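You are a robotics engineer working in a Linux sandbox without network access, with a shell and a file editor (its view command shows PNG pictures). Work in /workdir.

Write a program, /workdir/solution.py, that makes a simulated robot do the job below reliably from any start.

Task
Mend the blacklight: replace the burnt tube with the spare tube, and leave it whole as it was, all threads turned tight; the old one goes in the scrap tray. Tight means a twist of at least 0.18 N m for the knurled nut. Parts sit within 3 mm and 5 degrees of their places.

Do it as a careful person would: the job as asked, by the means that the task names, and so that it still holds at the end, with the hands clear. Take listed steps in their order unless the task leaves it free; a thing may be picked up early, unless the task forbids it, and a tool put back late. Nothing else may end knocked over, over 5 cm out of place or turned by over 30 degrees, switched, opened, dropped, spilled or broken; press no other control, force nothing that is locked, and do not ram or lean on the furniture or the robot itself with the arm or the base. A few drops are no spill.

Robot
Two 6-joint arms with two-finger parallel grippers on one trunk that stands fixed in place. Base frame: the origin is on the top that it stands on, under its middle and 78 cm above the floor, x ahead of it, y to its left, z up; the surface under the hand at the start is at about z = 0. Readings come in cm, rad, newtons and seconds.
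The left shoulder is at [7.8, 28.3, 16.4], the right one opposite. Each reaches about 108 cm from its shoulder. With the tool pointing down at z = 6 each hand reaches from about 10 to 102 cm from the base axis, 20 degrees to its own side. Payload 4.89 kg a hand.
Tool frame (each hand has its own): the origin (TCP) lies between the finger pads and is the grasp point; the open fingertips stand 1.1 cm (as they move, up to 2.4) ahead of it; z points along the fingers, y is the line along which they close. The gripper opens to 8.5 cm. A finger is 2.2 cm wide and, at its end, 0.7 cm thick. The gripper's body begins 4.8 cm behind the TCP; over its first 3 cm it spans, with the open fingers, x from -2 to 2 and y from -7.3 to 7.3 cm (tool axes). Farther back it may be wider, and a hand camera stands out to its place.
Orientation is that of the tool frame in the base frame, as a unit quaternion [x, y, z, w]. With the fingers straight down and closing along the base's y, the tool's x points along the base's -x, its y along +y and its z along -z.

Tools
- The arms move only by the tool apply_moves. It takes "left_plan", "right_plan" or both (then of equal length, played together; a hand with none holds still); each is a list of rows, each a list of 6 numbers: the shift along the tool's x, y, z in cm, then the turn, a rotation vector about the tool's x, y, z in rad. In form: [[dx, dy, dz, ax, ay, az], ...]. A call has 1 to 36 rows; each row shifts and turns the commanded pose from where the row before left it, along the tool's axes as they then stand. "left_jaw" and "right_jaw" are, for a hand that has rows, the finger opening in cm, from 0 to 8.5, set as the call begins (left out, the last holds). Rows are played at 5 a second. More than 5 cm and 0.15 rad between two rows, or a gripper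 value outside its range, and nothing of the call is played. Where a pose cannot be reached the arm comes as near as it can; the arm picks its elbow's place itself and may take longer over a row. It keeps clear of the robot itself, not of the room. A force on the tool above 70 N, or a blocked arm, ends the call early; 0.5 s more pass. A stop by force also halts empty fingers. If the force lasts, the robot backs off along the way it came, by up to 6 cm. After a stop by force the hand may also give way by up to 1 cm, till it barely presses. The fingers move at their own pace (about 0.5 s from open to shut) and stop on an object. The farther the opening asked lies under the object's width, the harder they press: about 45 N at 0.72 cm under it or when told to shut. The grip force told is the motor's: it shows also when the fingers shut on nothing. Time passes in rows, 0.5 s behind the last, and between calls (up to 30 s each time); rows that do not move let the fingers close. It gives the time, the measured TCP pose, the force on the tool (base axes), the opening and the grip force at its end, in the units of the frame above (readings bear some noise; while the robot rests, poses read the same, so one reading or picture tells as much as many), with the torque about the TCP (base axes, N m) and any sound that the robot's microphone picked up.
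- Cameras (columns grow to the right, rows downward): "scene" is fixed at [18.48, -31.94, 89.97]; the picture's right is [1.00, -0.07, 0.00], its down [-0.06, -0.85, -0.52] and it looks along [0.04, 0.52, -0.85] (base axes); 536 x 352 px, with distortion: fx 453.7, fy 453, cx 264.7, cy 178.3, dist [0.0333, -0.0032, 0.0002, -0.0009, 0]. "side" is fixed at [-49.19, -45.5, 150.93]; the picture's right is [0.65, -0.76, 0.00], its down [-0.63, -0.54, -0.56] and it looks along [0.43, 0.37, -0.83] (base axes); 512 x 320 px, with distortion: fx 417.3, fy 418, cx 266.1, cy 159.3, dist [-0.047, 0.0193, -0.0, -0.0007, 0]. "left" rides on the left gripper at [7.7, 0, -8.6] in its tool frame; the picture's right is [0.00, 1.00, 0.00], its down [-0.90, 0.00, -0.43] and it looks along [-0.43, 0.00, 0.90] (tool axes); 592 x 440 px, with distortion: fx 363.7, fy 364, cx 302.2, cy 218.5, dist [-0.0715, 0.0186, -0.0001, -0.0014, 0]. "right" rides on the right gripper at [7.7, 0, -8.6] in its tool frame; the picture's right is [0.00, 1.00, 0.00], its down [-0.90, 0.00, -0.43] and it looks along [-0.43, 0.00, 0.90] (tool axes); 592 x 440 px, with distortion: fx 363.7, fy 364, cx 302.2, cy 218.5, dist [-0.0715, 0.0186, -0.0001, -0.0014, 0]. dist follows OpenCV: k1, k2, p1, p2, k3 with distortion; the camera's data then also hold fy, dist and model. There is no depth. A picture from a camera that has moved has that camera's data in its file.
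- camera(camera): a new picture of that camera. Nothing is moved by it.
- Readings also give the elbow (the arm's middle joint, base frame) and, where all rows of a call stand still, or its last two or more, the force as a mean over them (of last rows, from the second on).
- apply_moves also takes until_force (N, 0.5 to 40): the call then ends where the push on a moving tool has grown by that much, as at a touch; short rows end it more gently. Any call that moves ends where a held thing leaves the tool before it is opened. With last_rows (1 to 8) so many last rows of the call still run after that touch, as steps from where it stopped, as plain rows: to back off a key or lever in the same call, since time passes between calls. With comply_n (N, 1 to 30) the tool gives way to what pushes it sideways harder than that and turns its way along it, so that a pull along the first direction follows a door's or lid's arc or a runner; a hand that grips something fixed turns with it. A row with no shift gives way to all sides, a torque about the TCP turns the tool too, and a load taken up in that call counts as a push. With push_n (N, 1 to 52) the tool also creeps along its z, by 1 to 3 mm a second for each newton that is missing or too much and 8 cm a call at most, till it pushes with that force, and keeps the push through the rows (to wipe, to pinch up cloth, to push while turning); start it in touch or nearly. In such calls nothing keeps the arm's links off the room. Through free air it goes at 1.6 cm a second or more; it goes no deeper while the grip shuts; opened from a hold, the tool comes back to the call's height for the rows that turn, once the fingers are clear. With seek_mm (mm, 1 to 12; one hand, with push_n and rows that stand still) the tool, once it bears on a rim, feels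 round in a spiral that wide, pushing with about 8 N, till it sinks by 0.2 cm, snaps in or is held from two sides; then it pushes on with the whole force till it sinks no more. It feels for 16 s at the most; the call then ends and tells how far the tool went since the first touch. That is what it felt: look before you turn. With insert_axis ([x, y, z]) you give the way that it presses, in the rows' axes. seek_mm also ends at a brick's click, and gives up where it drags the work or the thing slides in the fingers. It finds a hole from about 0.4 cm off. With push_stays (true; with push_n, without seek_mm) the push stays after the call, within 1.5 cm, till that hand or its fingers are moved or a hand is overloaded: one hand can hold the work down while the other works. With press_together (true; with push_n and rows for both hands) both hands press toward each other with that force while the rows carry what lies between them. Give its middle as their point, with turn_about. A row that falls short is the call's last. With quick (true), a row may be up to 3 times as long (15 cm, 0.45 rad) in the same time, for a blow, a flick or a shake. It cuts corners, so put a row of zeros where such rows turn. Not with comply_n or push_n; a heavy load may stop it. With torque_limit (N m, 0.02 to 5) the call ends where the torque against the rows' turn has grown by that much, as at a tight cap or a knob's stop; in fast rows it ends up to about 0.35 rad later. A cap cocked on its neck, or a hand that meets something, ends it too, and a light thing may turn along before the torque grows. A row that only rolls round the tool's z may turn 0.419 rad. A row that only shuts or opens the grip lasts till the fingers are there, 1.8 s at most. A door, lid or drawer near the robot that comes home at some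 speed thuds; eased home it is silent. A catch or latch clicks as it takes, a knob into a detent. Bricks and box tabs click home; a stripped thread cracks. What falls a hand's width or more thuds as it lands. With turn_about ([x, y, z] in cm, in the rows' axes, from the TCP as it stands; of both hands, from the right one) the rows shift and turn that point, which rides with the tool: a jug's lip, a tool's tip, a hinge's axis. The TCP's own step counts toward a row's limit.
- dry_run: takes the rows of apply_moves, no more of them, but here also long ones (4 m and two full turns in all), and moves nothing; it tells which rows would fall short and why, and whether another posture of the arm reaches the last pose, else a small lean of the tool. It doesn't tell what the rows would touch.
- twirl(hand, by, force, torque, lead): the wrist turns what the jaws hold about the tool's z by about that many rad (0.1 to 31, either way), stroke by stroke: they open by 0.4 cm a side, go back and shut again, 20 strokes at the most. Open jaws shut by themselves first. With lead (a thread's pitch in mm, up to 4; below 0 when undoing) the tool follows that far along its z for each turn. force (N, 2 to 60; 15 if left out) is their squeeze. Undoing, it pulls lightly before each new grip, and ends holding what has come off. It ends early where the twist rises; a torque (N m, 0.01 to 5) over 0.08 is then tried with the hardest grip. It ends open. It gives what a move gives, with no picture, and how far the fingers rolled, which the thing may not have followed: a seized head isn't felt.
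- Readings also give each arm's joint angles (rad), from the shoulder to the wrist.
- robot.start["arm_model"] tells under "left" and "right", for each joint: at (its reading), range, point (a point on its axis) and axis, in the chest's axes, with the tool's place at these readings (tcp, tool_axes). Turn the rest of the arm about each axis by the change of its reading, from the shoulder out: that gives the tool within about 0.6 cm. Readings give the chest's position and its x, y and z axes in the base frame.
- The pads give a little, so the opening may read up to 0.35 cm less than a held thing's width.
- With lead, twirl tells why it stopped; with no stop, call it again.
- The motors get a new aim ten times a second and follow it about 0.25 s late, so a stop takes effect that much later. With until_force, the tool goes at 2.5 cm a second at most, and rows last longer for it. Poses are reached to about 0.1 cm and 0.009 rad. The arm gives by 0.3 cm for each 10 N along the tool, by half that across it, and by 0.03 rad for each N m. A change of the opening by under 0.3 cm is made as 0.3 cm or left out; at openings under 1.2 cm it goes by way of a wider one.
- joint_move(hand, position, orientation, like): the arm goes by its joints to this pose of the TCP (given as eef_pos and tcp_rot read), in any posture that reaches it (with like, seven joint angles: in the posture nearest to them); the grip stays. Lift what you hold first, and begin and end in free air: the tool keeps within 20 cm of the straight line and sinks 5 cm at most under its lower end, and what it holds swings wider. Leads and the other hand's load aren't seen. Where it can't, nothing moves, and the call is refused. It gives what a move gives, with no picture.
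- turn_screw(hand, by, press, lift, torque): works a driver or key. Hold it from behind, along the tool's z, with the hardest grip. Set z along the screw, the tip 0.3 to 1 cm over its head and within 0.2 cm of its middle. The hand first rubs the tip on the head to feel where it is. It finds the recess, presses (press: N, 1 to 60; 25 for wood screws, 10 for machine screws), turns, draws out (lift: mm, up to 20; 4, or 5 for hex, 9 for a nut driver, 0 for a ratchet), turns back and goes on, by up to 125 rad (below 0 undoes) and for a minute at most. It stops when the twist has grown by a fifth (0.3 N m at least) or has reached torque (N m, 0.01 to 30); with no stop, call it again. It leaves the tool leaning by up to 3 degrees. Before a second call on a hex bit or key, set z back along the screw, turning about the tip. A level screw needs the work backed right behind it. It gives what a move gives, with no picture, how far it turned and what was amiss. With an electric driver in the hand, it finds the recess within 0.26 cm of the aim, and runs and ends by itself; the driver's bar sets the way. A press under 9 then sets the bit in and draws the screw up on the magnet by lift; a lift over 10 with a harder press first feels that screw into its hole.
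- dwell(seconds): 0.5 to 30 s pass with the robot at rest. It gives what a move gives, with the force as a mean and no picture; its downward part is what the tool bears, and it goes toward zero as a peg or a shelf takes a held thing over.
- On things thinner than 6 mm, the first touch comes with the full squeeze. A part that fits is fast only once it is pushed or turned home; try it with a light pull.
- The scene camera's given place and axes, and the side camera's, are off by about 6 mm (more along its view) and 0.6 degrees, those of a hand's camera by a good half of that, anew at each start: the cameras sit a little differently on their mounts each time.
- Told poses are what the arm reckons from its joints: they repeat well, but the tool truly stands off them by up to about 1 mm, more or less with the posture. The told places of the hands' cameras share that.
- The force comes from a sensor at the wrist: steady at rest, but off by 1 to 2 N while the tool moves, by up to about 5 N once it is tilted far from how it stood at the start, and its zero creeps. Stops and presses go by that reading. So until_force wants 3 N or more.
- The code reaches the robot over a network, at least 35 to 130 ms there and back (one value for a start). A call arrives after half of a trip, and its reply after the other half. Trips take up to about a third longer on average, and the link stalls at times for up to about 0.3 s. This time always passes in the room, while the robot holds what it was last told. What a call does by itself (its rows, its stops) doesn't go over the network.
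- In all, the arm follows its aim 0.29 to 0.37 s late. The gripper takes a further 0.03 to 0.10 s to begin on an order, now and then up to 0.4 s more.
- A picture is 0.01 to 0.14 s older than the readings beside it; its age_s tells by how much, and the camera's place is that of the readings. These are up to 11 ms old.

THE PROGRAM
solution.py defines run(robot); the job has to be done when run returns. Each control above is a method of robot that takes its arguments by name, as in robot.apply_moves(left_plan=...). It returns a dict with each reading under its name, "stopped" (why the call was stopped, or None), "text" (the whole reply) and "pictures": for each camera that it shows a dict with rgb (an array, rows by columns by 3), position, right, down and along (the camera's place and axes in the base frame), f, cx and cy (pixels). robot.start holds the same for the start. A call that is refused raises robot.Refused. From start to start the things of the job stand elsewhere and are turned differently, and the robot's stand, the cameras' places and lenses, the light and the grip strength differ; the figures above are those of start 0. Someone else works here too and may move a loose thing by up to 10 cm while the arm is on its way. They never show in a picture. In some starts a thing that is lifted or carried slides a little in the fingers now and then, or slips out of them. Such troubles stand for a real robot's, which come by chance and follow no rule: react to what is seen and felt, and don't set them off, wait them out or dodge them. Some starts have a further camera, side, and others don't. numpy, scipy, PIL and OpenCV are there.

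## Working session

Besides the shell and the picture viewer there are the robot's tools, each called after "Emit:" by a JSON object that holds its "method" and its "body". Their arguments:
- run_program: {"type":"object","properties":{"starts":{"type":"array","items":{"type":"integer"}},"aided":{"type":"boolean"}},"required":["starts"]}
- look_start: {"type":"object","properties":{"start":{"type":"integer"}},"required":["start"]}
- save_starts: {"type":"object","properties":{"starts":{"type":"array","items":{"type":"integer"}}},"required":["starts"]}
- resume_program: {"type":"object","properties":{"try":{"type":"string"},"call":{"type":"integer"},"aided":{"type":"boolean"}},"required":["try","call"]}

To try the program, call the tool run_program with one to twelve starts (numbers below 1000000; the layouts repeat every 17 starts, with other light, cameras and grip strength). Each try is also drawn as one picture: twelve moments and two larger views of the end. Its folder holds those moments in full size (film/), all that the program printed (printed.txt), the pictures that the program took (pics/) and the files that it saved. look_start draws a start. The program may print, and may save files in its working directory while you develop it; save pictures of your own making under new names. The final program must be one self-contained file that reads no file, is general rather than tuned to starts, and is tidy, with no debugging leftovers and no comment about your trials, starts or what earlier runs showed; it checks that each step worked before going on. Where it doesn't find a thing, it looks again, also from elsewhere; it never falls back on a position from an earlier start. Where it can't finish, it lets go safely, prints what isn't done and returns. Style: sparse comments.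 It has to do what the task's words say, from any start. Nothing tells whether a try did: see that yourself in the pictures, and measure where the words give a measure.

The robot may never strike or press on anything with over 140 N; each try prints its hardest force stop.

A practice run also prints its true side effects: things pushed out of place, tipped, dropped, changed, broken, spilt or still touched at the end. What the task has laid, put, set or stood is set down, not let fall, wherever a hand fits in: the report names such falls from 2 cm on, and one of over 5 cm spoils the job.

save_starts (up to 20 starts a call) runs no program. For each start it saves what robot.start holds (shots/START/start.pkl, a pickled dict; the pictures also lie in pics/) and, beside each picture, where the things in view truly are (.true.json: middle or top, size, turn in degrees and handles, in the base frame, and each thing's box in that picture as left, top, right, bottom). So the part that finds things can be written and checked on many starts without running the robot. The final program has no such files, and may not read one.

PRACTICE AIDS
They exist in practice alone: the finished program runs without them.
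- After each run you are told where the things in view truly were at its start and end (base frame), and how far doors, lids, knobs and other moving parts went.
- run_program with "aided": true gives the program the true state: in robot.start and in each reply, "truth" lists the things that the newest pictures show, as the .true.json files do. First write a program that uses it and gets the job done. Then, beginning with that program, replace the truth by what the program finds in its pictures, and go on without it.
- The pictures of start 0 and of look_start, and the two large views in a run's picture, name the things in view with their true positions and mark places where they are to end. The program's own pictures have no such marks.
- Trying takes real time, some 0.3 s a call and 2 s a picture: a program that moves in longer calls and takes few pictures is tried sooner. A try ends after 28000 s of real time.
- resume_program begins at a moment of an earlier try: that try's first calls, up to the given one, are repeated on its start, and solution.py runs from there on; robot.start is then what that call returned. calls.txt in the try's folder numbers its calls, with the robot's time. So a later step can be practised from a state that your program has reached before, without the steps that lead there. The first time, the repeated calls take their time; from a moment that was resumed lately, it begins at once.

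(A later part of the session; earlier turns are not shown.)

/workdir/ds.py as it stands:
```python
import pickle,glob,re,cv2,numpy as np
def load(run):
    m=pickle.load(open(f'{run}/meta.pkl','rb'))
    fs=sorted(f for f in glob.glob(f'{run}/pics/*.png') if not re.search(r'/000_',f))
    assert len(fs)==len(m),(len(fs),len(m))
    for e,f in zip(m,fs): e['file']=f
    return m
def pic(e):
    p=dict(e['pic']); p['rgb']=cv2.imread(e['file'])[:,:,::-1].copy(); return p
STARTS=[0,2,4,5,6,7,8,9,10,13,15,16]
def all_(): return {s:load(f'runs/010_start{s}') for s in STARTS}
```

```bash
cd /workdir && cat src/f_hands.py
```

```text
# ---------------------------------------------------------------- taking and putting

    """A part slipped or something has moved: the step has to be begun anew."""


Grasp = namedtuple("Grasp", "cost tool hold opening")
OPEN = 8.5


def squeeze(shape):
    return shape.width - 0.3


def openings(shape):
    if shape in PLATES:
        return shape.width + 1.0, shape.width + 0.5
    return (3.7, 3.2) if shape is NUT else (3.4, 2.4, 1.9)


def twins(shape):
    """The turns that leave a shape the same, each with how far it leans the hand sideways."""
    if shape is NUT:
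        return [(flat(0, 0, 0, yaw), 0.0) for yaw in np.arange(8) * PI / 4]
    leans = (0.0,) if shape in PLATES else (0.0, -0.13, 0.13, -0.26, 0.26, -0.38, 0.38)
    return [(flat(0, 0, 0, yaw) @ frame(axes=turn([lean, 0, 0])), abs(lean)) for yaw in (0, PI) for lean in leans]


def best_along(shape):
    """A plate is held off its middle, so that the camera looks down on one of its holes."""
    return 2.5 if shape in PLATES else 0.0


def unease(tool):
    """Low for a hand that has its camera to the right and does not hang over what stands behind the work."""
    ahead = tool[:3, :3] @ np.array([[10, 0, -7], [0, 6, -4.8], [0, -6, -4.8], [0, 0, -25]]).T
    return 0.1 * abs(wrap(yaw_of(tool) + PI / 2)) + 0.12 * max(0, (ahead[0] - 0.7 * ahead[2]).max() - 2.7)


def grasps(part):
    """Ways to grip a part, the plainest first."""
    shape, found = part.shape, []
    alongs = (0.0,) if shape is NUT else (0.0, 2.5, -2.5, 4.5, -4.5, 6.0, -6.0)
    pitches = (0.0,) if shape is NUT else (0.0, 0.3, -0.3, 0.6, -0.6, 0.9, -0.9)
    for (twin, lean), along, pitch, (rank, opening) in product(twins(shape), alongs, pitches,
                                                               enumerate(openings(shape))):
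        grip = frame([along, 0, 0], turn([0, pitch, 0])) @ down(0, 0, 0, 0)
        tips = corners(box(1.1, opening / 2 + 0.7, [fingertip(shape.width)] * 2))
        margin = 0.1 if lean else 0.25
        depth = (margin - shape.height / 2 - carry(twin @ grip, tips)[:, 2].min()) / -(twin @ grip)[2, 2]
        if depth < fingertip(shape.width) + 0.9 * abs(pitch) - 0.12:
            grip = grip @ frame(-UP * depth)
            tool = part.pose @ twin @ grip
            cost = 0.2 * abs(along - best_along(shape)) + 1.6 * abs(pitch) + 3 * lean + 0.2 * rank + unease(tool)
            found.append(Grasp(cost, tool, inverse(grip), opening))
    return sorted(found, key=lambda grasp: grasp.cost)


class Hand(Arm):
    """An arm with its camera and its load; hold is the load's pose in the frame of the aim."""

    def __init__(self, robot, name):
        super().__init__(robot, name)
        self.mount, self.load, self.hold = np.eye(4), None, None

    @property
    def pressing(self):
        return self.reading("finger_force") > 5

    def has(self, shape):
        return self.pressing and abs(self.opening - shape.width) < 0.3

    def look(self):
        view = View(self.robot.camera(camera=self.name)["pictures"][self.name], self.mount)
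        view.hide(self.pose, fingers(self.opening))
        return view

    def play(self, poses, jaw=None, **options):
        done = super().play(poses, jaw, **options)
        log_move(self, done)  # DEV
        if self.load:
            self.load.pose = self.aim @ self.hold
            if not self.pressing:
                self.load.lost, self.load = True, None
                log("SLIP")  # DEV
                raise Again
        return done

    def points(self):
        """Points of the tool and of its load, in the tool frame."""
        load = np.zeros((0, 3))
        if self.load:
            load = carry(self.hold, filled(box(*self.load.shape.size / 2), 1.0))
        return tool_points(self.opening), load

    def raised(self, pose, level):
        """The pose, high enough for the tool and its load to be above this level."""
        return shifted(pose, UP * max(0, level - carry(pose, np.vstack(self.points()))[:, 2].min()))

    def measure_hold(self, view):
        """Finds how the load sits in the fingers; False if it does not show."""
        shape, pose = self.load.shape, self.aim @ self.hold
        spread = np.array([0.08, 0.04, 0.4, 0, 0.01, 0] if shape is NUT else [0.4, 0.06, 0.35, 0.01, 0.04, 0.008])
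        match = locate(view, shape, pose, spread)
        if not match.good or match.edges < 0.62:
            slides = (-0.8, 0.8) if shape is NUT else (-7, -5, -3, -1.5, 0, 1.5, 3, 5, 7)
            wider = [locate(view, shape, pose @ frame([slide, 0, 0]), spread * [2.5, 1, 1.5, 1, 4, 1])
                     for slide in slides]
            best = max(wider, key=lambda fit: fit.score)
            match = best if best.score > match.score + 0.08 else match
        log("hold", match, self.load, inverse(self.aim) @ match.pose)  # DEV
        if match.good:
            self.load.pose, self.hold = match.pose, inverse(self.aim) @ match.pose
        return match.good


class Worker:
    """Finds, takes, carries and sets down parts. The right hand works; the left one fetches."""

    def __init__(self, robot):
        self.right, self.left = Hand(robot, "right"), Hand(robot, "left")
        self.hand = self.right
        self.bench = Bench([self.right.base, self.left.base])

    def use(self, hand):
        if hand is not self.hand:
            self.hand.park()
            self.hand = hand
            hand.come_to(down(28, 22, 40, 0) if hand is self.left else down(25, 0, 42, 0))

    def is_clear(self, poses):
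        tool, load = self.hand.points()
        points = np.vstack([tool, load])
        return all(self.bench.clearance(carry(pose, points), self.hand.load) > 0.7
                   and self.bench.clear_of_robot(carry(pose, load)) for pose in poses)

    def route(self, goal, *beyond):
        """Waypoints to a pose above the goal that pass over everything, if the arm can go on from there."""
        hand = self.hand
        if not all(hand.within_reach(pose) for pose in (goal, *beyond)):
            return None
        refused = 0
        for level, detour in product((4.0, 8.7, 9.7, 12.0) if hand.load else (11.5,), (False, True)):
            start, end = hand.raised(hand.aim, level), hand.raised(goal, level)
            ways = [start, end]
            if detour:
                middle = (start[:3, 3] + end[:3, 3]) / 2
                middle[0] = max(middle[0], 22)
                ways[1:1] = frame(middle, start[:3, :3]), frame(middle, end[:3, :3])
            poses = [pose for a, b in zip(ways, ways[1:]) for pose in hand.line(a, b, 1.5)]
            if refused < 2 and self.is_clear([start, *poses]):
                if hand.can_go(*ways, goal, *beyond):
                    return ways
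                refused += 1
        return None

    def travel(self, goal, jaw=None):
        ways = self.route(goal)
        return bool(ways) and self.hand.go(*ways, goal, jaw=jaw)

    def viewpoints(self, part):
        """Poses from which to look for a part: over its last place, then over the whole table."""
        if part.pose is not None and part is not self.bench.lamp:
            x, y, _ = part.pose[:3, 3]
            for hand, z, (shift, yaw) in product((self.right, self.left), (26, 33), ((1, 0), (-1, PI))):
                pose = down(np.clip(x + shift, 14, 30), y, z, yaw)
                if hand is self.right or y > 25:
                    yield hand, pose
        y = 0 if self.bench.lamp.pose is None else self.bench.lamp.pose[1, 3]
        for y in (y, 24, -20, 10, -8):
            yield self.right, down(26, y, 41, 0)
        for x, y, yaw in ((24, -8, PI), (24, 16, PI), (28, -34, -PI / 2)):
            yield self.right, down(x, y, 36, yaw)
        for x, y, yaw in ((30, 28, 0), (30, 46, 0), (28, 62, 0), (30, 40, PI)):
            yield self.left, down(x, y, 36, yaw)

    def find(self, part):
        for hand, pose in self.viewpoints(part):
            if hand.within_reach(pose) and (hand is self.hand or not self.hand.load):
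                self.use(hand)
                if self.travel(pose, None if hand.load else OPEN) and self.bench.search(hand.look(), part):
                    return
        raise Trouble(f"the {part.name} was not found")

    def look_over(self):
        """Takes a picture of the table round the lamp from high up."""
        self.use(self.right)
        if self.bench.lamp.lost:
            self.find(self.bench.lamp)
        x, y, _ = self.bench.lamp.pose[:3, 3]
        if not any(self.travel(down(x + 9, share * y, 40, 0), OPEN) for share in (1, 0.7, 0.3)):
            raise Trouble("the table cannot be looked over")
        self.bench.overview = self.right.look()

    def plan_grasp(self, part, failed):
        """The first grasp that has room and that an arm reaches, with the way there."""
        options = [grasp for grasp in grasps(part) if all(norm(grasp.tool - tool) > 0.1 for tool in failed)]
        for hand, low, high in ((self.right, 0, 1.3), (self.left, 0, 1.3), (self.right, 1.3, 2.6),
                                (self.left, 1.3, 2.6), (self.right, 2.6, 9), (self.left, 2.6, 9)):
            if hand is self.left and part.pose[1, 3] < 20:
                continue
            tried = []
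            for grasp in options:
                if not (low <= grasp.cost < high and hand.within_reach(grasp.tool)):
                    continue
                hover = grasp.tool @ frame(-UP * 7)
                hover = hover if tilt_of(grasp.tool) < PI - 0.1 else at_height(hover, max(14, hover[2, 3]))
                points = tool_points(grasp.opening)
                if any(norm(grasp.tool - tool) < 0.45 and grasp.tool[:3, :3].round(3).tolist() == tool[:3, :3].round(3).tolist() for tool in tried):
                    continue
                if all(self.bench.clearance(carry(grasp.tool, points - UP * back), part) > 0.05 for back in (0, 2, 4)):
                    self.use(hand)
                    tried.append(grasp.tool)
                    ways = self.route(hover, grasp.tool)
                    if ways:
                        return grasp, [*ways, hover]
        raise Trouble(f"the {part.name} lies where it cannot be gripped")

    def take(self, part):
        """Ends with the part in a hand, lifted off its place."""
        bench, failed = self.bench, []
        for _ in range(10):
            if part in bench.mounted and bench.lamp.lost:
                self.find(bench.lamp)
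            if part.lost:
                self.find(part)
            planned = part.pose
            grasp, ways = self.plan_grasp(part, failed)
            hand = self.hand
            log("grasp", None, part, None, hand.name, grasp.cost, grasp.opening, grasp.hold[:3, 3])  # DEV
            if not hand.go(*ways, jaw=grasp.opening):
                failed.append(grasp.tool)
            elif not bench.track(hand.look(), part):
                part.mistaken.append(planned)
            elif apart(planned, part.pose) < 1.5 and tilt_of(inverse(planned) @ part.pose) < 0.12:
                tool = part.pose @ inverse(planned) @ grasp.tool
                hand.go(tool @ inverse(grasp.tool) @ hand.aim, tool @ frame(-UP * 3))
                hand.touch(tool, 5, 0.5)
                if apart(hand.aim, tool) < 0.35:
                    hand.grip(squeeze(part.shape))
                    if hand.has(part.shape):
                        hand.load, hand.hold, part.mistaken = part, inverse(hand.aim) @ tool @ grasp.hold, []
                        return self.lift()
                    hand.grip(grasp.opening)
                failed.append(grasp.tool)
                hand.go(ways[-1])
                bench.track(hand.look(), part)
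        raise Trouble(f"the {part.name} could not be gripped")

    def lift(self):
        hand, bench = self.hand, self.bench
        part, (_, load) = hand.load, hand.points()
        if part in bench.mounted:
            bench.mounted.remove(part)
            if hand.touch(shifted(hand.aim, UP * 0.8), 25, 0.12 if part.shape not in PLATES else 0.4):
                raise Trouble(f"the {part.name} does not come off")
        axis = min(bench.pillars, key=lambda pillar: norm(hand.aim[:2, 3] - pillar[0]))[0]
        away = np.append(part.pose[:2, 3] - axis, 0) / norm(part.pose[:2, 3] - axis)
        for distance in range(9):
            if bench.clear_of_robot(carry(shifted(hand.aim, away * distance + UP * 5), load)):
                break
        if distance:
            hand.go(shifted(hand.aim, UP * 0.4), shifted(hand.aim, away * (distance + 0.5) + UP * 0.6), step=0.8)
        level = next(level for level in (4.0, 8.7, 9.7, 12.0)
                     if level == 12 or self.is_clear([hand.raised(hand.aim, level)]) and level > part.pose[2, 3])
        hand.go(hand.raised(hand.aim, level), step=2.5)
        return hand.measure_hold(hand.look())

    def plan_placing(self, goal, turns=None):
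        """How to turn the load so that the hand has room at the goal, its opening there, and the way."""
        hand, shape = self.hand, self.hand.load.shape

        def cost(option):
            tool = goal @ option[0] @ inverse(hand.hold)
            return 3 * option[1] + unease(tool) + 0.05 * abs(hand.posture(tool)[1] - hand.posture(hand.aim)[1])

        for twin, lean in sorted(turns or twins(shape), key=cost):
            tool = goal @ twin @ inverse(hand.hold)
            for opening in openings(shape)[bool(lean):]:
                if self.bench.clearance(carry(shifted(tool, UP * (0.2 + 1.5 * lean)), tool_points(opening)),
                                        hand.load) > 0.05:
                    ways = self.route(tool)
                    if ways:
                        return twin, lean, opening, ways
                    break
        return None

    def line_up(self, base, seat, gap, tolerance):
        """Brings the load to this gap over its seat on the base, measuring both in the same pictures."""
        hand = self.hand
        ends = corners(box(*hand.load.shape.size / 2))
        for attempt in range(5):
            view = hand.look()
            if not hand.measure_hold(view) and tolerance < 0.2:
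                return False
            view.hide(hand.load.pose, hand.load.shape.bulk)
            if base in self.bench.parts and not self.bench.track(view, base):
                return False
            wanted = shifted(base.pose @ seat, UP * gap)
            miss = carry(wanted, ends) - carry(hand.load.pose, ends)
            if np.linalg.norm(miss * [1, 1, 0.3], axis=1).max() < tolerance * (1 + attempt / 3):
                break
            tool = wanted @ inverse(hand.hold)
            if not hand.go(at_height(tool, max(tool[2, 3], hand.aim[2, 3])), tool, step=2.5):
                return False
            if tolerance >= 0.2:
                break
        return True

    def let_go(self, opening, rise=0.0):
        hand = self.hand
        if rise:
            hand.go(shifted(hand.aim, UP * rise), settle=0)
        hand.load.lost, hand.load = False, None
        hand.grip(opening)
        back = hand.aim @ frame(-UP * 3)
        hand.go(back, at_height(back, max(14, back[2, 3] + 4)), step=2.5)

    def lay(self, base, seat):
        """Sets the load down at a seat on the base. None if the hand cannot get there."""
        hand, part = self.hand, self.hand.load
        plan = self.plan_placing(base.pose @ seat)
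        if not plan:
            return None
        twin, lean, opening, ways = plan
        if not (hand.go(*ways) and self.line_up(base, seat @ twin, 1.2, 0.3)):
            return False
        hand.touch(shifted(hand.aim, -UP * (part.pose[2, 3] - part.shape.height / 2 + 0.4)))
        self.let_go(opening, 1.2 * lean)
        part.pose = base.pose @ seat
        return self.bench.track(hand.look(), part) and apart(part.pose, base.pose @ seat) < 3

    def lay_aside(self, near, yaws, fit=lambda spot: True):
        """Sets the load down on a free spot of the table."""
        spots = filter(fit, self.bench.free_spots(self.hand.load, near, yaws))
        for spot, _ in zip(spots, range(40)):
            laid = self.lay(Part(TRAY, spot), np.eye(4))
            if laid is not None:
                return laid
        raise Trouble(f"there is no room to set the {self.hand.load.name} down")
```

```bash
cd /workdir && cat src/g_job.py src/h_dev.py; cat sl.py build.py
```

```text
# ---------------------------------------------------------------- the job

STROKE, THREAD_LEAD, NUT_FREE, NUT_FIRM = 2 * ROLL_MAX, 0.1 / (2 * PI), 3.5, 1.8
TIGHT = 0.32


class Job(Worker):
    def __init__(self, robot):
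        super().__init__(robot)
        bench = self.bench
        self.pile = []
        self.steps = [("look the work over", self.survey)]
        self.steps += [("take a nut off", self.nut_off, nut) for nut in bench.nuts]
        self.steps += [(f"take the {plate.name} off", self.plate_off, plate) for plate in bench.plates[::-1]]
        self.steps += [("put the burnt tube in the scrap tray", self.scrap), ("fit the spare tube", self.tube_in)]
        self.steps += [(f"put the {plate.name} back", self.plate_on, plate) for plate in bench.plates]
        self.steps += [("screw a nut on tight", self.nut_on, nut) for nut in bench.nuts[::-1]]
        self.steps += [("check the result", self.inspect)]

    def run(self):
        """Does each step till it has worked."""
        while self.steps:
            _, step, *parts = self.steps[0]
            log("STEP", None, None, None, self.steps[0][0])  # DEV
            for _ in range(10):
                try:
                    if step(*parts):
                        break
                except Again:
                    continue
            else:
                raise Trouble("it did not work after several tries")
            self.steps.pop(0)

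    def give_up(self):
        """Sets down what is held and takes the hand away."""
        hand = self.hand
        try:
            if hand.load:
                hand.touch(at_height(hand.aim, 1.5))
                self.let_go(openings(hand.load.shape)[-1])
        except Again:
            pass
        hand.grip(min(OPEN, hand.opening + 0.8))
        hand.go(at_height(hand.aim, max(30, hand.aim[2, 3])))

    def on_lamp(self, x, y):
        return carry(self.bench.lamp.pose, [x, y, 0])

    def survey(self):
        bench, hand = self.bench, self.right
        if bench.lamp.pose is None:
            self.left.park()
            hand.come_to(down(25, 0, 42, 0))
        self.find(bench.lamp)
        shape, views = bench.lamp_as_built(True), []
        for x, y, z, yaw in ((0, 0, 24, 0.5), (0, 0, 14, 0.5), (4, 0, 22, 0), (0, 1, 14, -0.5), (0, 4, 24, -0.5),
                             (-4, 0, 22, 1.03)):
            if self.travel(bench.lamp.pose @ down(x, y, z, yaw * PI), OPEN):
                views.append(hand.look())
        if len(views) < 4:
            return False
        mount, pose, worst = calibrate(views, shape, bench.lamp.pose, hand.mount)
        log("calibrated", None, None, None, worst, mount[:3, 3], rotvec(mount[:3, :3]))  # DEV
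        if worst < 0.5:
            return False
        hand.mount = mount
        bench.place_lamp(pose)
        self.look_over()
        for part in (bench.tray, bench.spare):
            if not bench.search(bench.overview, part):
                self.find(part)
        return True

    def holding(self, part):
        if self.hand.load is not part:
            self.take(part)

    def holding_well(self, part):
        """Takes the part; True if it then sits in the right hand as it must for fitting."""
        self.holding(part)
        hand = self.hand
        grip = inverse(hand.hold)
        slack = 0.2 if part.shape is NUT else 3.0 if part.shape in PLATES else 1.3
        if (hand is self.right and abs(grip[0, 3] - best_along(part.shape)) < slack and tilt_of(grip) > PI - 0.13
                and grip[2, 3] < fingertip(part.shape.width) + 0.25):
            return True
        self.lay_handy()
        return False

    def lay_handy(self):
        """Sets the load down where the right hand can grip it plainly."""
        part, yaw = self.hand.load, yaw_of(self.bench.lamp.pose)

        def handy(spot):
            return all(norm(spot[:2, 3] - hand.base[:2]) > 21 for hand in (self.right, self.left)) and \
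                self.right.within_reach(down(*spot[:2, 3], 12, -PI / 2))

        log("RELAY", None, part)  # DEV
        self.lay_aside(part.pose[:3, 3] * [0.5, 0.5, 0] + self.on_lamp(0, 8) / 2, [yaw, yaw + PI / 2], handy)

    def rolled(self, spot, roll):
        """The right hand's pose over a spot with its wrist rolled so far."""
        hand = self.right
        return hand.around_base(*hand.polar(down(*spot, 0))[:3], roll)

    def roll_to(self, roll, jaw, threaded=True, **options):
        hand = self.right
        angle = roll - hand.polar(hand.aim)[3]
        return hand.stroke(angle, angle * THREAD_LEAD * threaded, jaw, **options)

    def pull_test(self):
        """True if the nut in the fingers is fast on its stud; if it is not, it ends a little above it."""
        hand = self.right
        start = hand.aim
        fast = hand.touch(shifted(start, UP * 0.7), 3, 0.2)
        if fast:
            hand.go(start, settle=0)
        return fast

    def nut_off(self, nut):
        bench, hand = self.bench, self.right
        if nut in bench.mounted:
            self.look_over()
            depth = fingertip(NUT.width) - 0.55
            if not self.travel(self.rolled(nut.pose[:3, 3] + UP * 7, ROLL_MAX), NUT_FREE):
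                raise Trouble("a nut is out of reach")
            if not bench.track(hand.look(), nut):
                return False
            tool = self.rolled(nut.pose[:3, 3] + UP * depth, ROLL_MAX)
            hand.go(at_height(tool, hand.aim[2, 3]), shifted(tool, UP * 2.5))
            if hand.touch(tool, 5, 0.5) and apart(hand.aim, tool) > 0.3:
                return False
            for stroke in range(16):
                self.roll_to(-ROLL_MAX, squeeze(NUT) if stroke else NUT_FIRM)
                if not hand.pressing:
                    bench.mounted.remove(nut)
                    nut.lost = True
                    return False
                if stroke >= 3 and not self.pull_test():
                    break
                self.roll_to(ROLL_MAX, NUT_FREE, False)
            else:
                raise Trouble("a nut does not come off")
            bench.mounted.remove(nut)
            hand.load, hand.hold = nut, inverse(down(0, 0, depth, 0))
            self.lift()
        self.holding(nut)
        end = bench.seats[nut][0, 3] / STUD_X

        def off_the_way(spot):
            return abs(carry(inverse(bench.lamp.pose), spot[:3, 3])[0]) > PLATE_END + 4

        return self.lay_aside(self.on_lamp(15.5 * end, 4), [0], off_the_way)

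    def plate_off(self, plate):
        bench = self.bench
        if not self.hand.load:
            self.look_over()
            if self.pile and not (bench.track(bench.overview, self.pile[-1]) or self.find(self.pile[-1])):
                return False
        self.holding(plate)
        laid = None
        if self.pile and not self.pile[-1].lost and tilt_of(self.pile[-1].pose) < 0.02:
            below = self.pile[-1]
            laid = self.lay(Part(TRAY, below.pose), frame(UP * (below.shape.top + plate.shape.top)))
        if laid is None:
            yaw = yaw_of(bench.lamp.pose)
            laid = self.lay_aside(self.on_lamp(0, 9.6), [yaw])
        if laid:
            self.pile.append(plate)
        return laid

    def scrap(self):
        bench, tube, tray = self.bench, self.bench.burnt, self.bench.tray
        if tray.lost:
            self.find(tray)
        self.holding(tube)
        for x, y in ((0, 0), (-1.2, 1.2), (1.2, 1.2), (-1.2, -1.2), (1.2, -1.2)):
            laid = self.lay(tray, frame([x, y, TRAY_FLOOR - TRAY.top + 0.8]))
            if laid is not None:
                return not tube.lost and self.in_tray(tube)
        raise Trouble("the scrap tray is out of reach")

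    def in_tray(self, tube):
        ends = carry(inverse(self.bench.tray.pose) @ tube.pose, [[-6.8, 0, 0], [6.8, 0, 0]])
        return bool(np.all(abs(ends[:, :2]) < TRAY.size[:2] / 2) and np.all(ends[:, 2] < 0.7))

    def offer(self, part, seat, gap, turns=None):
        """Takes the part and lines it up over its seat on the lamp; gives the opening for letting go."""
        bench = self.bench
        if bench.lamp.lost:
            self.find(bench.lamp)
        if not self.holding_well(part):
            return None
        plan = self.plan_placing(bench.lamp.pose @ seat, turns and turns())
        if plan:
            twin, _, opening, ways = plan
            if self.hand.go(*ways) and self.line_up(bench.lamp, seat @ twin, gap, 0.06):
                return opening
            if bench.lamp.lost:
                return None
        self.hand.go(self.hand.raised(self.hand.aim, 9.7))
        self.lay_handy()
        return None

    def is_seated(self, part, view):
        """Whether the picture shows the part at its seat on the lamp."""
        bench = self.bench
        if not bench.track(view, bench.lamp):
            return False
        seat = bench.seat(part)
        spread = [0.15, 0.15, 0.3, 0, 0, 0] if part.shape is NUT else [0.2, 0.2, 0.3, 0.01, 0.02, 0.02]
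        match = locate(view, part.shape, seat, spread)
        log("seated?", match, part, inverse(seat) @ match.pose)  # DEV
        ends = corners(box(part.shape.size[0] / 2, 0, 0))
        return match.good and bool(np.all(abs(carry(match.pose, ends) - carry(seat, ends)) < [0.35, 0.35, 0.4]))

    def confirm(self, part):
        """After letting go: looks whether the part sits at its place, if need be from another side."""
        bench, hand = self.bench, self.right
        part.pose = bench.seat(part)
        bench.mounted.add(part)
        for yaw in (None, 0.5 * PI, -0.5 * PI):
            if yaw is not None and not self.travel(bench.lamp.pose @ down(0, 0, 20, yaw), OPEN):
                continue
            if self.is_seated(part, hand.look()):
                return True
        bench.mounted.remove(part)
        part.lost = True
        return False

    def tube_in(self):
        bench, hand, tube = self.bench, self.right, self.bench.spare
        opening = self.offer(tube, bench.seats[tube], 2.3, lambda: [t for t in twins(SPARE) if not t[1]])
        if not opening:
            return False
        rest = hand.force[2]
        hand.touch(shifted(hand.aim, UP * (TUBE_Z - 0.3 - tube.pose[2, 3])))
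        while not hand.heard("snap") and hand.force[2] - rest < 28 and tube.pose[2, 3] > TUBE_Z - 1.6:
            hand.go(shifted(hand.aim, -UP * 0.12), settle=2)
        log("snapped", None, tube, None, hand.heard("snap"), tube.pose[2, 3])  # DEV
        if not hand.heard("snap") and len(tube.mistaken) < 3:
            tube.mistaken.append(tube.pose)
            hand.go(hand.raised(hand.aim, 8.7), step=1.5)
            return False
        self.let_go(opening)
        return self.confirm(tube)

    def plate_on(self, plate):
        bench, hand = self.bench, self.right
        seat = bench.seats[plate]
        aside = np.append(RANDOM.normal(size=2) * 0.06, 0) * bool(plate.mistaken)
        opening = self.offer(plate, shifted(seat, aside), STUD_TOP + 0.7 + plate.shape.top - seat[2, 3])
        if not opening:
            return False
        for z, force in ((STUD_TOP + plate.shape.top - 0.8, 4), (seat[2, 3] - 0.4, 6)):
            hand.touch(shifted(hand.aim, UP * (z - plate.pose[2, 3])), force, 0.3)
            seen = hand.measure_hold(hand.look())
            if not seen or tilt_of(plate.pose) > 0.035 or plate.pose[2, 3] > max(z, seat[2, 3]) + 0.4:
                log("CAUGHT", None, plate)  # DEV
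                plate.mistaken.append(plate.pose)
                hand.go(hand.raised(hand.aim, 8.7), step=1.5)
                return False
        self.let_go(opening)
        return self.confirm(plate)

    def nut_on(self, nut):
        bench, hand = self.bench, self.right
        aside = np.append(RANDOM.normal(size=2) * 0.07, 0) * bool(nut.mistaken)
        entry = at_height(shifted(bench.seats[nut], aside), STUD_TOP + NUT.top)

        def wound_back():
            tool = self.rolled(carry(bench.lamp.pose, entry[:3, 3]) + UP * 2, -ROLL_MAX)
            return [(flat(0, 0, 0, yaw_of(tool) - yaw_of(bench.lamp.pose)), 0.0)]

        if not self.offer(nut, entry, 0.7, wound_back):
            return False
        hand.touch(shifted(hand.aim, -UP * 1.5), 3, 0.3)
        hand.go(shifted(hand.aim, -UP * 0.06))
        self.roll_to(ROLL_MAX, None, torque_limit=0.15)
        if not self.pull_test():
            log("NOT ENGAGED", None, nut)  # DEV
            nut.mistaken.append(nut.pose)
            return False
        hand.load = None
        bench.mounted.add(nut)
        for _ in range(12):
            self.roll_to(-ROLL_MAX, NUT_FREE, False)
            if not self.roll_to(ROLL_MAX, squeeze(NUT), torque_limit=0.12):
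                break
        tight = self.tighten()
        hand.grip(NUT_FREE)
        hand.go(shifted(hand.aim, UP * 6), step=2.5)
        if not (tight and self.confirm(nut)):
            raise Trouble("a nut does not go down tight")
        return True

    def tighten(self):
        hand = self.right
        for _ in range(4):
            self.roll_to(min(hand.polar(hand.aim)[3] - 0.1, 0.8), NUT_FREE, False)
            rest = hand.reading("torque")[2]
            hand.grip(NUT_FIRM)
            for _ in range(40):
                hand.play([hand.aim @ frame(axes=turn(UP * 0.05))] * 2)
                log("twist", None, None, None, hand.reading("torque")[2] - rest)  # DEV
                if hand.reading("torque")[2] - rest > TIGHT:
                    return True
        return False

    def inspect(self):
        bench = self.bench
        self.look_over()
        match = locate(bench.overview, bench.lamp_as_built(True), bench.lamp.pose, [0.4, 0.4, 0, 0, 0, 0.02])
        log("final", match, bench.lamp)  # DEV
        return match.good or self.find(bench.lamp) or True


def run(robot):
    job = Job(robot)
    log_start(robot, job)  # DEV
    try:
        job.run()
    except (Trouble, robot.Refused) as trouble:
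        log("TROUBLE", None, None, None, trouble)  # DEV
        job.give_up()
        print(f"Stopped, because {trouble}. Not done: " + "; ".join(step[0] for step in job.steps) + ".")
    else:
        print("The blacklight is mended and the burnt tube lies in the scrap tray.")


import pickle as _pickle, time as _time
_D = dict(truth=[], t=0, meta=[], n=0, f=None)
np.set_printoptions(precision=2, suppress=True, linewidth=200)


def _out(text):
    if _D["f"] is None:
        _D["f"] = open("log.txt", "w")
    _D["f"].write(f"{_D['t']:6.1f} {text}\n"); _D["f"].flush()


def log(tag, match=None, part=None, rel=None, *rest):
    text = tag
    if part is not None:
        text += " " + part.name
    if match is not None:
        p = match.pose
        text += f" #{_D['n']} {'ok' if match.good else 'BAD'} e{match.edges:.2f} c{match.colour:.2f} s{match.shown:.2f} at {p[:3,3]} y{np.degrees(yaw_of(p)):.1f} t{np.degrees(tilt_of(p)):.1f}"
        name = {"blacklight": "blacklight housing"}.get(part.name, part.name)
        c = [t for t in _D["truth"] if t["name"] == name and "centre" in t]
        if c:
            t = min(c, key=lambda t: norm(np.subtract(t["centre"], p[:3, 3])))
            e = p[:3, 3] - t["centre"]
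            if name == "blacklight housing": e[2] = 0
            text += f" ERR {e} {np.degrees(wrap(2 * (yaw_of(p) - np.radians(t['yaw']))) / 2) * (part.shape is not NUT):.1f} tt{t['tilt']}"
    if rel is not None:
        text += f" rel {rel[:3,3]}"
    for r in rest:
        text += " " + (f"{r:.3f}" if isinstance(r, float) else str(r))
    _out(text)


def log_move(hand, done):
    r = hand.reply
    _D["t"] = r["t"]
    extra = " | ".join(l for l in r["text"].split("\n") if not l.startswith(("left", "right_", "chest", "head", "t:", "right joints", "truth")))
    _out(f"   mv {hand.name[0]} {hand.pose[:3,3]} y{np.degrees(yaw_of(hand.pose)):.0f} e{hand.pose[:3,3]-hand.aim[:3,3]} F{hand.force} T{np.array(hand.reading('torque'))} o{hand.opening} g{hand.reading('finger_force')} {'' if done else 'STOP'} {extra[:90]}")


def log_start(robot, job):
    def look(self):
        r = self.robot.camera(camera=self.name)
        pic = r["pictures"][self.name]
        _D["truth"], _D["n"], _D["t"] = r.get("truth", []), _D["n"] + 1, r.get("t", _D["t"])
        _D["meta"].append(dict(tag=job.steps[0][0], hand=self.name, tool=self.pose, opening=self.opening, truth=_D["truth"], mount=self.mount,
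                               pic={k: v for k, v in pic.items() if k != "rgb"}, t=_D["t"]))
        _pickle.dump(_D["meta"], open("meta.pkl", "wb"))
        view = View(pic, self.mount)
        view.hide(self.pose, fingers(self.opening))
        return view
    Hand.look = look
import sys,re,glob
# short view of a run: only what is unusual
for d in sorted(glob.glob(f'/workdir/runs/{sys.argv[1]}_start*')):
    if len(sys.argv)>2 and d.split('start')[1] not in sys.argv[2:]: continue
    print('==',d.split('/')[-1]); step=''; shown=None
    for l in open(d+'/log.txt'):
        l=l.rstrip()
        if 'STEP' in l: step=l; continue
        odd=any(k in l for k in ('BAD','SLIP','RELAY','CAUGHT','NOT ENG','TROUBLE','crack','thud','snapped','left 0','left 1','left 2','blocked','out of reach')) or ('search' in l and 'look the' not in step)
        m=re.search(r'ERR \[\s*(\S+)\s+(\S+)\s+(\S+)\s*\]',l)
        if m and max(abs(float(m[1])),abs(float(m[2])),abs(float(m[3]))/2)>0.3 and 'search' not in l: odd=True
        if odd:
            if shown!=step: print(step); shown=step
            print(' ',l[:165])
import sys,re
dev='dev' in sys.argv
files=['a_motion','b_view','c_shapes','d_match','e_bench','f_hands','g_job']+(['h_dev'] if dev else [])
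s=''.join(open(f'/workdir/src/{f}.py').read().rstrip('\n')+'\n' for f in files)
if not dev: s=''.join(l for l in s.splitlines(True) if not l.rstrip().endswith('# DEV'))
compile(s,'solution.py','exec')
open('/workdir/solution.py','w').write(s); print(len(s.splitlines()),'lines')
```

```bash
cd /workdir && ls runs/015_start8 runs/015_start8/film | head -50; cat runs/015_start8/printed.txt | tail -20; awk '/STEP put the burnt/,/STEP fit the spare/' runs/015_start8/log.txt | cut -c1-190 | head -70
```

```text
runs/015_start8:
calls.txt
film
film.png
log.txt
meta.pkl
pics
printed.txt
solution.py

runs/015_start8/film:
00_0s.png
01_25s.png
02_71s.png
03_99s.png
04_124s.png
05_160s.png
06_221s.png
07_274s.png
08_345s.png
09_434s.png
10_594s.png
11_693s.png
The blacklight is mended and the burnt tube lies in the scrap tray.
 271.5 STEP put the burnt tube in the scrap tray
 271.5 grasp burnt tube right 0.000 3.400 [ 0.   -0.    1.92]
 274.0    mv r [17.9  14.94 13.98] y-90 e[-0.03  0.02 -0.02] F[-0.62  0.34  0.31] T[-0.02 -0.02  0.  ] o3.4 g0.1  
 274.0 lamp blacklight #37 ok e0.91 c0.98 s0.67 at [17.98 14.9   0.  ] y-90.1 t0.0 ERR [-0.02 -0.1   0.  ] -0.1 tt0
 275.8    mv r [17.94 14.89  8.06] y-90 e[-0.03 -0.01 -0.05] F[-0.3  0.4  0.7] T[-0.04 -0.05  0.02] o3.4 g0.2  
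 277.6    mv r [17.97 14.94  6.37] y-90 e[-0.    0.04 -0.  ] F[0.2 1.  1.8] T[-0.1   0.04  0.03] o3.4 g0.2 STOP stopped in row 6 (right hand): the force on the tool changed by as much as was
 278.9    mv r [17.95 14.91 14.04] y-90 e[ 0.01 -0.01  0.03] F[-0.3  0.2  0.1] T[-0.03 -0.05 -0.02] o3.4 g0.1  
 278.9 lamp blacklight #38 ok e0.92 c0.98 s0.66 at [17.98 14.92  0.  ] y-90.1 t0.0 ERR [-0.02 -0.08  0.  ] -0.1 tt0
 278.9 grasp burnt tube right 0.314 3.400 [ 0.   -0.    1.92]
 282.4    mv r [17.96 14.91 13.99] y90 e[-0.02 -0.01 -0.01] F[-0.03  0.27  0.36] T[-0.05  0.    0.01] o3.4 g0.1  
 282.4 lamp blacklight #39 ok e0.90 c0.93 s0.67 at [17.97 14.93  0.  ] y-90.1 t0.0 ERR [-0.03 -0.07  0.  ] -0.1 tt0
 284.1    mv r [17.97 14.96  8.07] y90 e[-0.    0.02 -0.04] F[-0.2  0.2  0.4] T[-0.03 -0.05  0.02] o3.4 g0.1  
 285.9    mv r [18.   14.94  6.34] y90 e[ 0.03  0.01 -0.  ] F[-0.7  0.9  1.9] T[-0.11 -0.12  0.02] o3.4 g0.4 STOP stopped in row 6 (right hand): the force on the tool changed by as much as w
 287.2    mv r [17.92 14.95 14.03] y90 e[-0.05  0.02  0.02] F[-0.1  0.5  0.2] T[-0.06 -0.02  0.  ] o3.4 g0.1  
 287.2 lamp blacklight #40 ok e0.90 c0.94 s0.67 at [17.96 14.95  0.  ] y-90.1 t0.0 ERR [-0.04 -0.05  0.  ] -0.1 tt0
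 287.2 grasp burnt tube right 0.491 3.400 [-0.   -0.    2.24]
 293.8    mv r [17.93 12.24 12.03] y-90 e[-0.02  0.02  0.  ] F[-0.2  0.7  1.4] T[-0.12 -0.02  0.04] o3.4 g0.0  
 293.8 lamp blacklight #41 ok e0.94 c0.94 s0.62 at [17.97 14.93  0.  ] y-90.1 t0.0 ERR [-0.03 -0.07  0.  ] -0.1 tt0
 295.3    mv r [17.95 13.41  8.22] y-90 e[-0.01  0.02  0.01] F[0.  0.5 1.3] T[-0.13  0.    0.04] o3.4 g0.0  
 297.3    mv r [18.   13.94  6.47] y-90 e[0.03 0.02 0.01] F[-0.6  0.4  2. ] T[-0.15 -0.06  0.03] o3.4 g0.2 STOP stopped in row 7 (right hand): the force on the tool changed by as much as was
 298.6    mv r [17.92 12.25 12.02] y-90 e[-0.03  0.02 -0.  ] F[-0.3  1.3  0.8] T[-0.2  -0.03  0.01] o3.4 g0.0  
 298.6 lamp blacklight #42 ok e0.91 c0.94 s0.62 at [17.97 14.92  0.  ] y-90.1 t0.0 ERR [-0.03 -0.08  0.  ] -0.1 tt0
 298.6 grasp burnt tube right 0.491 3.400 [ 0.   -0.    2.24]
 301.3    mv r [17.95 17.7  12.03] y-90 e[-0.02  0.04  0.  ] F[-0.4 -0.1 -0.2] T[-0.01 -0.06  0.02] o3.4 g0.0  
 301.3 lamp blacklight #43 ok e0.90 c0.91 s0.64 at [17.98 14.91  0.  ] y-90.1 t0.0 ERR [-0.02 -0.09  0.  ] -0.1 tt0
 302.9    mv r [17.99 16.43  8.26] y-90 e[ 0.01 -0.02  0.05] F[ 0.  -0.1 -0.7] T[-0.03 -0.01  0.01] o3.4 g0.0  
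 304.8    mv r [17.99 15.91  6.46] y-90 e[ 0.01 -0.01  0.  ] F[-0.5 -0.4  1.2] T[ 0.05 -0.07  0.03] o3.4 g0.5 STOP stopped in row 7 (right hand): the force on the tool changed by as much as 
 306.2    mv r [17.97 17.67 11.97] y-90 e[-0.01  0.02 -0.04] F[-0.2 -1.  -0.5] T[ 0.11 -0.04 -0.02] o3.4 g0.0  
 306.2 lamp blacklight #44 ok e0.88 c0.92 s0.64 at [17.99 14.91  0.  ] y-90.2 t0.0 ERR [-0.01 -0.09  0.  ] -0.2 tt0
 306.2 grasp burnt tube right 0.500 3.400 [-2.5  -0.    1.92]
 308.5    mv r [17.93 12.45 14.01] y-90 e[-0.04  0.03  0.01] F[-0.19  0.33  0.31] T[-0.04 -0.04  0.01] o3.4 g0.0  
 308.5 lamp blacklight #45 ok e0.89 c0.98 s0.77 at [17.99 14.88  0.  ] y-90.1 t0.0 ERR [-0.01 -0.12  0.  ] -0.1 tt0
 310.3    mv r [18.03 12.43  8.13] y-90 e[0.04 0.04 0.01] F[-0.2  0.   0.6] T[ 0.   -0.03  0.03] o3.4 g0.2  
 312.1    mv r [17.99 12.41  6.34] y-90 e[ 0.01  0.02 -0.  ] F[-0.3  0.2  1.6] T[ 0.02 -0.03  0.03] o3.4 g0.0 STOP stopped in row 7 (right hand): the force on the tool changed by as much as 
 313.5    mv r [18.03 12.38 14.06] y-90 e[ 0.04 -0.03  0.05] F[-0.4  0.2  0. ] T[-0.02 -0.05 -0.01] o3.4 g0.0  
 313.5 lamp blacklight #46 ok e0.85 c0.97 s0.79 at [17.99 14.9   0.  ] y-90.1 t0.0 ERR [-0.01 -0.1   0.  ] -0.1 tt0
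 313.5 grasp burnt tube right 0.500 3.400 [ 2.5  -0.    1.92]
 315.6    mv r [18.   17.43 13.97] y-90 e[ 0.01  0.02 -0.02] F[-0.49  0.62  0.33] T[ 0.02 -0.08  0.01] o3.4 g0.1  
 315.6 lamp blacklight #47 ok e0.93 c0.98 s0.58 at [18.01 14.91  0.  ] y-90.1 t0.0 ERR [ 0.01 -0.09  0.  ] -0.1 tt0
 317.3    mv r [18.02 17.35  8.12] y-90 e[ 0.01 -0.05 -0.  ] F[-0.5  0.4  0.5] T[-0.06 -0.06  0.01] o3.4 g0.1  
 319.0    mv r [18.05 17.43  6.37] y-90 e[0.04 0.03 0.  ] F[-0.5  0.1  0.8] T[ 0.02 -0.07  0.02] o3.4 g0.1 STOP stops so far: 1, the hardest at 70 N | stopped in row 6 (right hand): the forc
 320.3    mv r [18.04 17.39 14.  ] y-90 e[ 0.04 -0.01  0.  ] F[-0.5  0.4  0. ] T[-0.04 -0.09 -0.02] o3.4 g0.1  stops so far: 1, the hardest at 70 N
 320.3 lamp blacklight #48 ok e0.93 c0.98 s0.60 at [18.01 14.9   0.  ] y-90.1 t0.0 ERR [ 0.01 -0.1   0.  ] -0.1 tt0
 320.3 grasp burnt tube right 0.790 1.900 [ 0.   -0.    1.98]
 322.5    mv r [16.82 14.89 12.12] y-90 e[-0.02 -0.01  0.01] F[-0.5 -0.3  0.7] T[ 0.05 -0.06  0.03] o1.92 g0.1  stops so far: 1, the hardest at 70 N
 322.5 lamp blacklight #49 ok e0.93 c0.96 s0.56 at [17.98 14.87  0.  ] y-90.1 t0.0 ERR [-0.02 -0.13  0.  ] -0.1 tt0
 324.0    mv r [17.35 14.82  8.16] y-90 e[ 0.01 -0.04  0.02] F[-0.6  0.   0.7] T[ 0.   -0.07  0.03] o1.92 g0.1  stops so far: 1, the hardest at 70 N
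 326.1    mv r [17.73 14.86  5.17] y-90 e[ 0.01 -0.01  0.  ] F[0.6 0.2 1.7] T[ 0.01 -0.05  0.02] o1.89 g0.1  stops so far: 1, the hardest at 70 N
 327.3    mv r [17.73 14.86  5.17] y-90 e[ 0.   -0.01  0.  ] F[-0.14 -0.07  1.16] T[-0.01 -0.05  0.01] o1.6 g19.6  stops so far: 1, the hardest at 70 N
 329.4    mv r [17.74 14.83  5.88] y-90 e[ 0.01 -0.03 -0.07] F[-0.7  0.   0.5] T[ 0.   -0.08  0.01] o1.6 g20.0  heard: pop | stops so far: 1, the hardest at 70 N
 331.0    mv r [17.74 14.84 11.5 ] y-90 e[ 0.01 -0.02 -0.05] F[-0.3  0.4  0.1] T[-0.06  0.    0.  ] o1.6 g19.5  stops so far: 1, the hardest at 70 N
 331.0 hold burnt tube #50 ok e0.78 c0.72 s0.48 at [18.03 14.94  9.31] y-90.1 t7.6 ERR [ 0.03 -0.06 -0.29] -0.1 tt0 rel [-0.08 -0.01  2.26]
 333.8    mv r [ 24.94 -13.66  11.73] y-90 e[-0.07  0.04 -0.02] F[-0.2  0.5  0.3] T[-0.06 -0.02 -0.01] o1.6 g20.0  stops so far: 1, the hardest at 70 N
 333.8 hold burnt tube #51 ok e0.64 c0.74 s0.56 at [ 24.99 -13.61   9.32] y-89.7 t1.0 ERR [-0.01 -0.01 -0.48] 0.3 tt7 rel [-0.14  0.02  2.43]
 333.8 track scrap tray #51 ok e0.66 c0.95 s0.65 at [ 24.97 -13.4    1.3 ] y90.1 t0.0 ERR [-0.03  0.6   0.  ] 0.1 tt0
 335.8    mv r [ 24.99 -13.6    4.83] y-90 e[-0.   -0.06  0.  ] F[-0.5 -0.2 -0.2] T[ 0.03 -0.08  0.  ] o1.6 g20.0  stops so far: 1, the hardest at 70 N
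 337.9    mv r [ 25.04 -13.54   3.12] y-90 e[ 0.05 -0.   -0.  ] F[-0.7  0.4  1.1] T[ 0.03 -0.11  0.  ] o1.6 g20.4 STOP stops so far: 1, the hardest at 70 N | stopped in row 6 (right hand): t
 339.0    mv r [ 25.05 -13.54   3.12] y-90 e[ 0.05 -0.   -0.  ] F[-0.55  0.37  0.84] T[-0.04 -0.09  0.  ] o3.37 g0.1  stops so far: 1, the hardest at 70 N
 341.2    mv r [ 24.99 -13.57  13.99] y-90 e[-0.01 -0.04 -0.01] F[-0.4 -0.2  0.1] T[ 0.03 -0.07 -0.02] o3.37 g0.0  stops so far: 1, the hardest at 70 N
 341.2 track burnt tube #52 ok e0.71 c0.80 s1.00 at [ 24.94 -13.46   1.18] y90.4 t1.4 ERR [-0.06 -0.06 -0.02] 0.4 tt0
 341.2 STEP fit the spare tube
```

```bash
cd /workdir && grep -n -i "force" runs/015_start8/log.txt | cut -c1-230 | grep -v "until\|grown" | head -20; cat lv.py vh.py | head -80; sed -n 1,200p src/aided.py | grep -n -i "tube" | head -30
```

```text
31:  80.3    mv r [17.95  5.98 10.33] y46 e[-0.02 -0.01  0.  ] F[-0.2  0.1 -0.2] T[-0.03 -0.01  0.02] o2.52 g19.9 STOP stopped in row 2 (right hand): the force on the tool changed by as much as was asked; the 
35:  90.3    mv r [17.94  6.   10.3 ] y47 e[-0.02  0.01 -0.02] F[-0.5 -0.5  0.3] T[-0.02 -0.02 -0.01] o2.52 g20.2 STOP stopped in row 3 (right hand): the force on the tool changed by as much as was asked; the 
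57: 123.1    mv r [16.15 -0.74  2.64] y-90 e[-0.04  0.05  0.  ] F[-0.4  0.7  0.7] T[-0.04 -0.07  0.02] o2.52 g19.4 STOP stopped in row 5 (right hand): the force on the tool changed by as much as was asked; the 
74: 168.9    mv r [17.96 23.92 10.26] y55 e[-0.03  0.06  0.  ] F[ 0.4  0.8 -0.3] T[-0.08 -0.04  0.04] o2.52 g20.2 STOP stopped in row 3 (right hand): the force on the tool changed by as much as was asked; the 
78: 179.6    mv r [17.93 23.93 10.23] y55 e[-0.08  0.07 -0.03] F[-0.1  0.7  0.1] T[-0.08 -0.05  0.  ] o2.52 g19.5 STOP stopped in row 3 (right hand): the force on the tool changed by as much as was asked; the 
106: 220.9    mv r [27.47 12.29  2.49] y-90 e[0.04 0.02 0.  ] F[-0.4  0.3  0.7] T[ 0.06 -0.1   0.03] o4.4 g20.4 STOP stopped in row 5 (right hand): the force on the tool changed by as much as was asked; the 
125: 244.4    mv r [27.45 12.33  3.17] y-90 e[0.05 0.02 0.  ] F[-0.3  0.1  0.4] T[ 0.07 -0.05 -0.01] o5.0 g20.2 STOP stopped in row 7 (right hand): the force on the tool changed by as much as was asked; the 
144: 268.4    mv r [27.41 12.32  4.  ] y-90 e[ 0.04 -0.01  0.  ] F[-0.3  0.3  1.8] T[ 0.18 -0.09  0.03] o5.59 g20.0 STOP stopped in row 6 (right hand): the force on the tool changed by as much as was asked; the 
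153: 277.6    mv r [17.97 14.94  6.37] y-90 e[-0.    0.04 -0.  ] F[0.2 1.  1.8] T[-0.1   0.04  0.03] o3.4 g0.2 STOP stopped in row 6 (right hand): the force on the tool changed by as much as was asked; the 
160: 285.9    mv r [18.   14.94  6.34] y90 e[ 0.03  0.01 -0.  ] F[-0.7  0.9  1.9] T[-0.11 -0.12  0.02] o3.4 g0.4 STOP stopped in row 6 (right hand): the force on the tool changed by as much as was asked; the 
167: 297.3    mv r [18.   13.94  6.47] y-90 e[0.03 0.02 0.01] F[-0.6  0.4  2. ] T[-0.15 -0.06  0.03] o3.4 g0.2 STOP stopped in row 7 (right hand): the force on the tool changed by as much as was asked; the 
174: 304.8    mv r [17.99 15.91  6.46] y-90 e[ 0.01 -0.01  0.  ] F[-0.5 -0.4  1.2] T[ 0.05 -0.07  0.03] o3.4 g0.5 STOP stopped in row 7 (right hand): the force on the tool changed by as much as was asked; the 
181: 312.1    mv r [17.99 12.41  6.34] y-90 e[ 0.01  0.02 -0.  ] F[-0.3  0.2  1.6] T[ 0.02 -0.03  0.03] o3.4 g0.0 STOP stopped in row 7 (right hand): the force on the tool changed by as much as was asked; the 
188: 319.0    mv r [18.05 17.43  6.37] y-90 e[0.04 0.03 0.  ] F[-0.5  0.1  0.8] T[ 0.02 -0.07  0.02] o3.4 g0.1 STOP stops so far: 1, the hardest at 70 N | stopped in row 6 (right hand): the force on the too
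204: 337.9    mv r [ 25.04 -13.54   3.12] y-90 e[ 0.05 -0.   -0.  ] F[-0.7  0.4  1.1] T[ 0.03 -0.11  0.  ] o1.6 g20.4 STOP stops so far: 1, the hardest at 70 N | stopped in row 6 (right hand): the force on the too
230: 413.6    mv l [31.85 35.31  2.69] y-90 e[ 0.04  0.08 -0.  ] F[ 3.  -2.5  0.7] T[ 0.2   0.25 -0.3 ] o1.56 g16.8 STOP stops so far: 1, the hardest at 70 N | stopped in row 5 (left hand): the force on the tool
252: 452.9    mv r [17.98 14.99  5.2 ] y-90 e[ 0.01 -0.01  0.  ] F[-0.4 -0.3  2. ] T[-0.1  -0.03  0.01] o1.56 g19.7 STOP stops so far: 1, the hardest at 70 N | stopped in row 7 (right hand): the force on the too
276: 475.4    mv r [18.   12.46  6.86] y-90 e[0.01 0.   0.  ] F[-0.1 -0.5  1.1] T[ 0.2   0.   -0.02] o5.59 g19.1 STOP stops so far: 1, the hardest at 70 N | stopped in row 9 (right hand): the force on the too
302: 497.5    mv r [18.   12.47  7.83] y-90 e[ 0.04  0.   -0.  ] F[-0.2 -1.5  1.3] T[0.26 0.06 0.04] o5.0 g20.1 STOP stops so far: 1, the hardest at 70 N | stopped in row 7 (right hand): the force on the too
325: 517.2    mv r [17.97 12.45  8.74] y-90 e[ 0.01  0.04 -0.  ] F[ 0.  -0.2  0.7] T[ 0.17 -0.02  0.  ] o4.4 g20.8 STOP stops so far: 1, the hardest at 70 N | stopped in row 4 (right hand): the force on the too
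from vh import *
for f in ('e_bench','f_hands','g_job'): exec(compile(open(f'/workdir/src/{f}.py').read(),f,'exec'))
def log(*a): pass
def shots(run):
    m=pickle.load(open(f'runs/{run}/meta.pkl','rb'))
    fs=sorted((f for f in glob.glob(f'runs/{run}/pics/*.png') if not re.search(r'/000_',f)),key=lambda f:int(f.split('/')[-1].split('_')[0]))
    assert len(fs)==len(m),(len(fs),len(m))
    for e,f in zip(m,fs): e['file']=f
    return [None]+m
def vw(e): return view(e,e['mount'])
import sys,pickle,numpy as np,cv2
from scipy.spatial import cKDTree
from scipy.ndimage import map_coordinates, maximum_filter
from scipy import fft
from scipy.optimize import least_squares
import os
from collections import namedtuple
for f in ('a_motion','b_view','c_shapes','d_match'):
    if os.path.exists(f'/workdir/src/{f}.py'): exec(compile(open(f'/workdir/src/{f}.py').read(),f,'exec'))
from ds import *; from mont import mont
np.set_printoptions(precision=3,suppress=True,linewidth=160)
def view(e,mount=np.eye(4)):
    v=View(pic(e),mount); v.hide(e['tool'],fingers(e['opening'])); v.raw=cv2.imread(e['file']); return v
def overlay(v,shape,pose,im=None,col=None,scale=1):
    if im is None: im=cv2.resize((255*(v.raw/255.)**0.7).astype(np.uint8),None,fx=scale,fy=scale,interpolation=cv2.INTER_CUBIC)
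    pts,tan=shape.outline(eye_in(v,pose)); pix=draw(v,pose,pts)
    *pairs,clear=pair_edges(v,shape,pose,1.0); ms=misses(v,pose,*pairs)
    good=draw(v,pose,pairs[0][abs(ms)<1])
    for P,c in ((pix[clear],(0,0,255)),(good,col or (0,255,0))):
        for p in P: cv2.circle(im,tuple(((p+0.5)*scale*16-8).astype(int)),16,c,-1,cv2.LINE_AA,4)
    return im
def tr(e,name,near=None):
    c=[t for t in e['truth'] if t['name']==name and 'centre' in t]
    if not c: return None
    t=min(c,key=lambda t:norm(np.subtract(t['centre'],near))) if near is not None else c[0]
    return flat(*t['centre'],np.radians(t['yaw']))
def lamp_truth(e):
    p=tr(e,'blacklight housing'); 
    return None if p is None else at_height(p,0)
50:            if name=='burnt tube':
119:        plates=(('lamp bezel',4.4,6.3,0.8),('filter pane',5.0,5.4,0.9),('tube guard',5.6,4.6,0.8))
138:        a.go(at_height(a.aim,11.5)); l=s.inhand('burnt tube','lifted')
144:        a.go(at_height(g,11.5)); s.inhand('burnt tube','over')
145:        a.go(shifted(g,UP)); a.touch(shifted(g,-UP*0.4)); s.show('down burnt'); s.release('burnt tube',2.6)
146:        S='spare tube'
```

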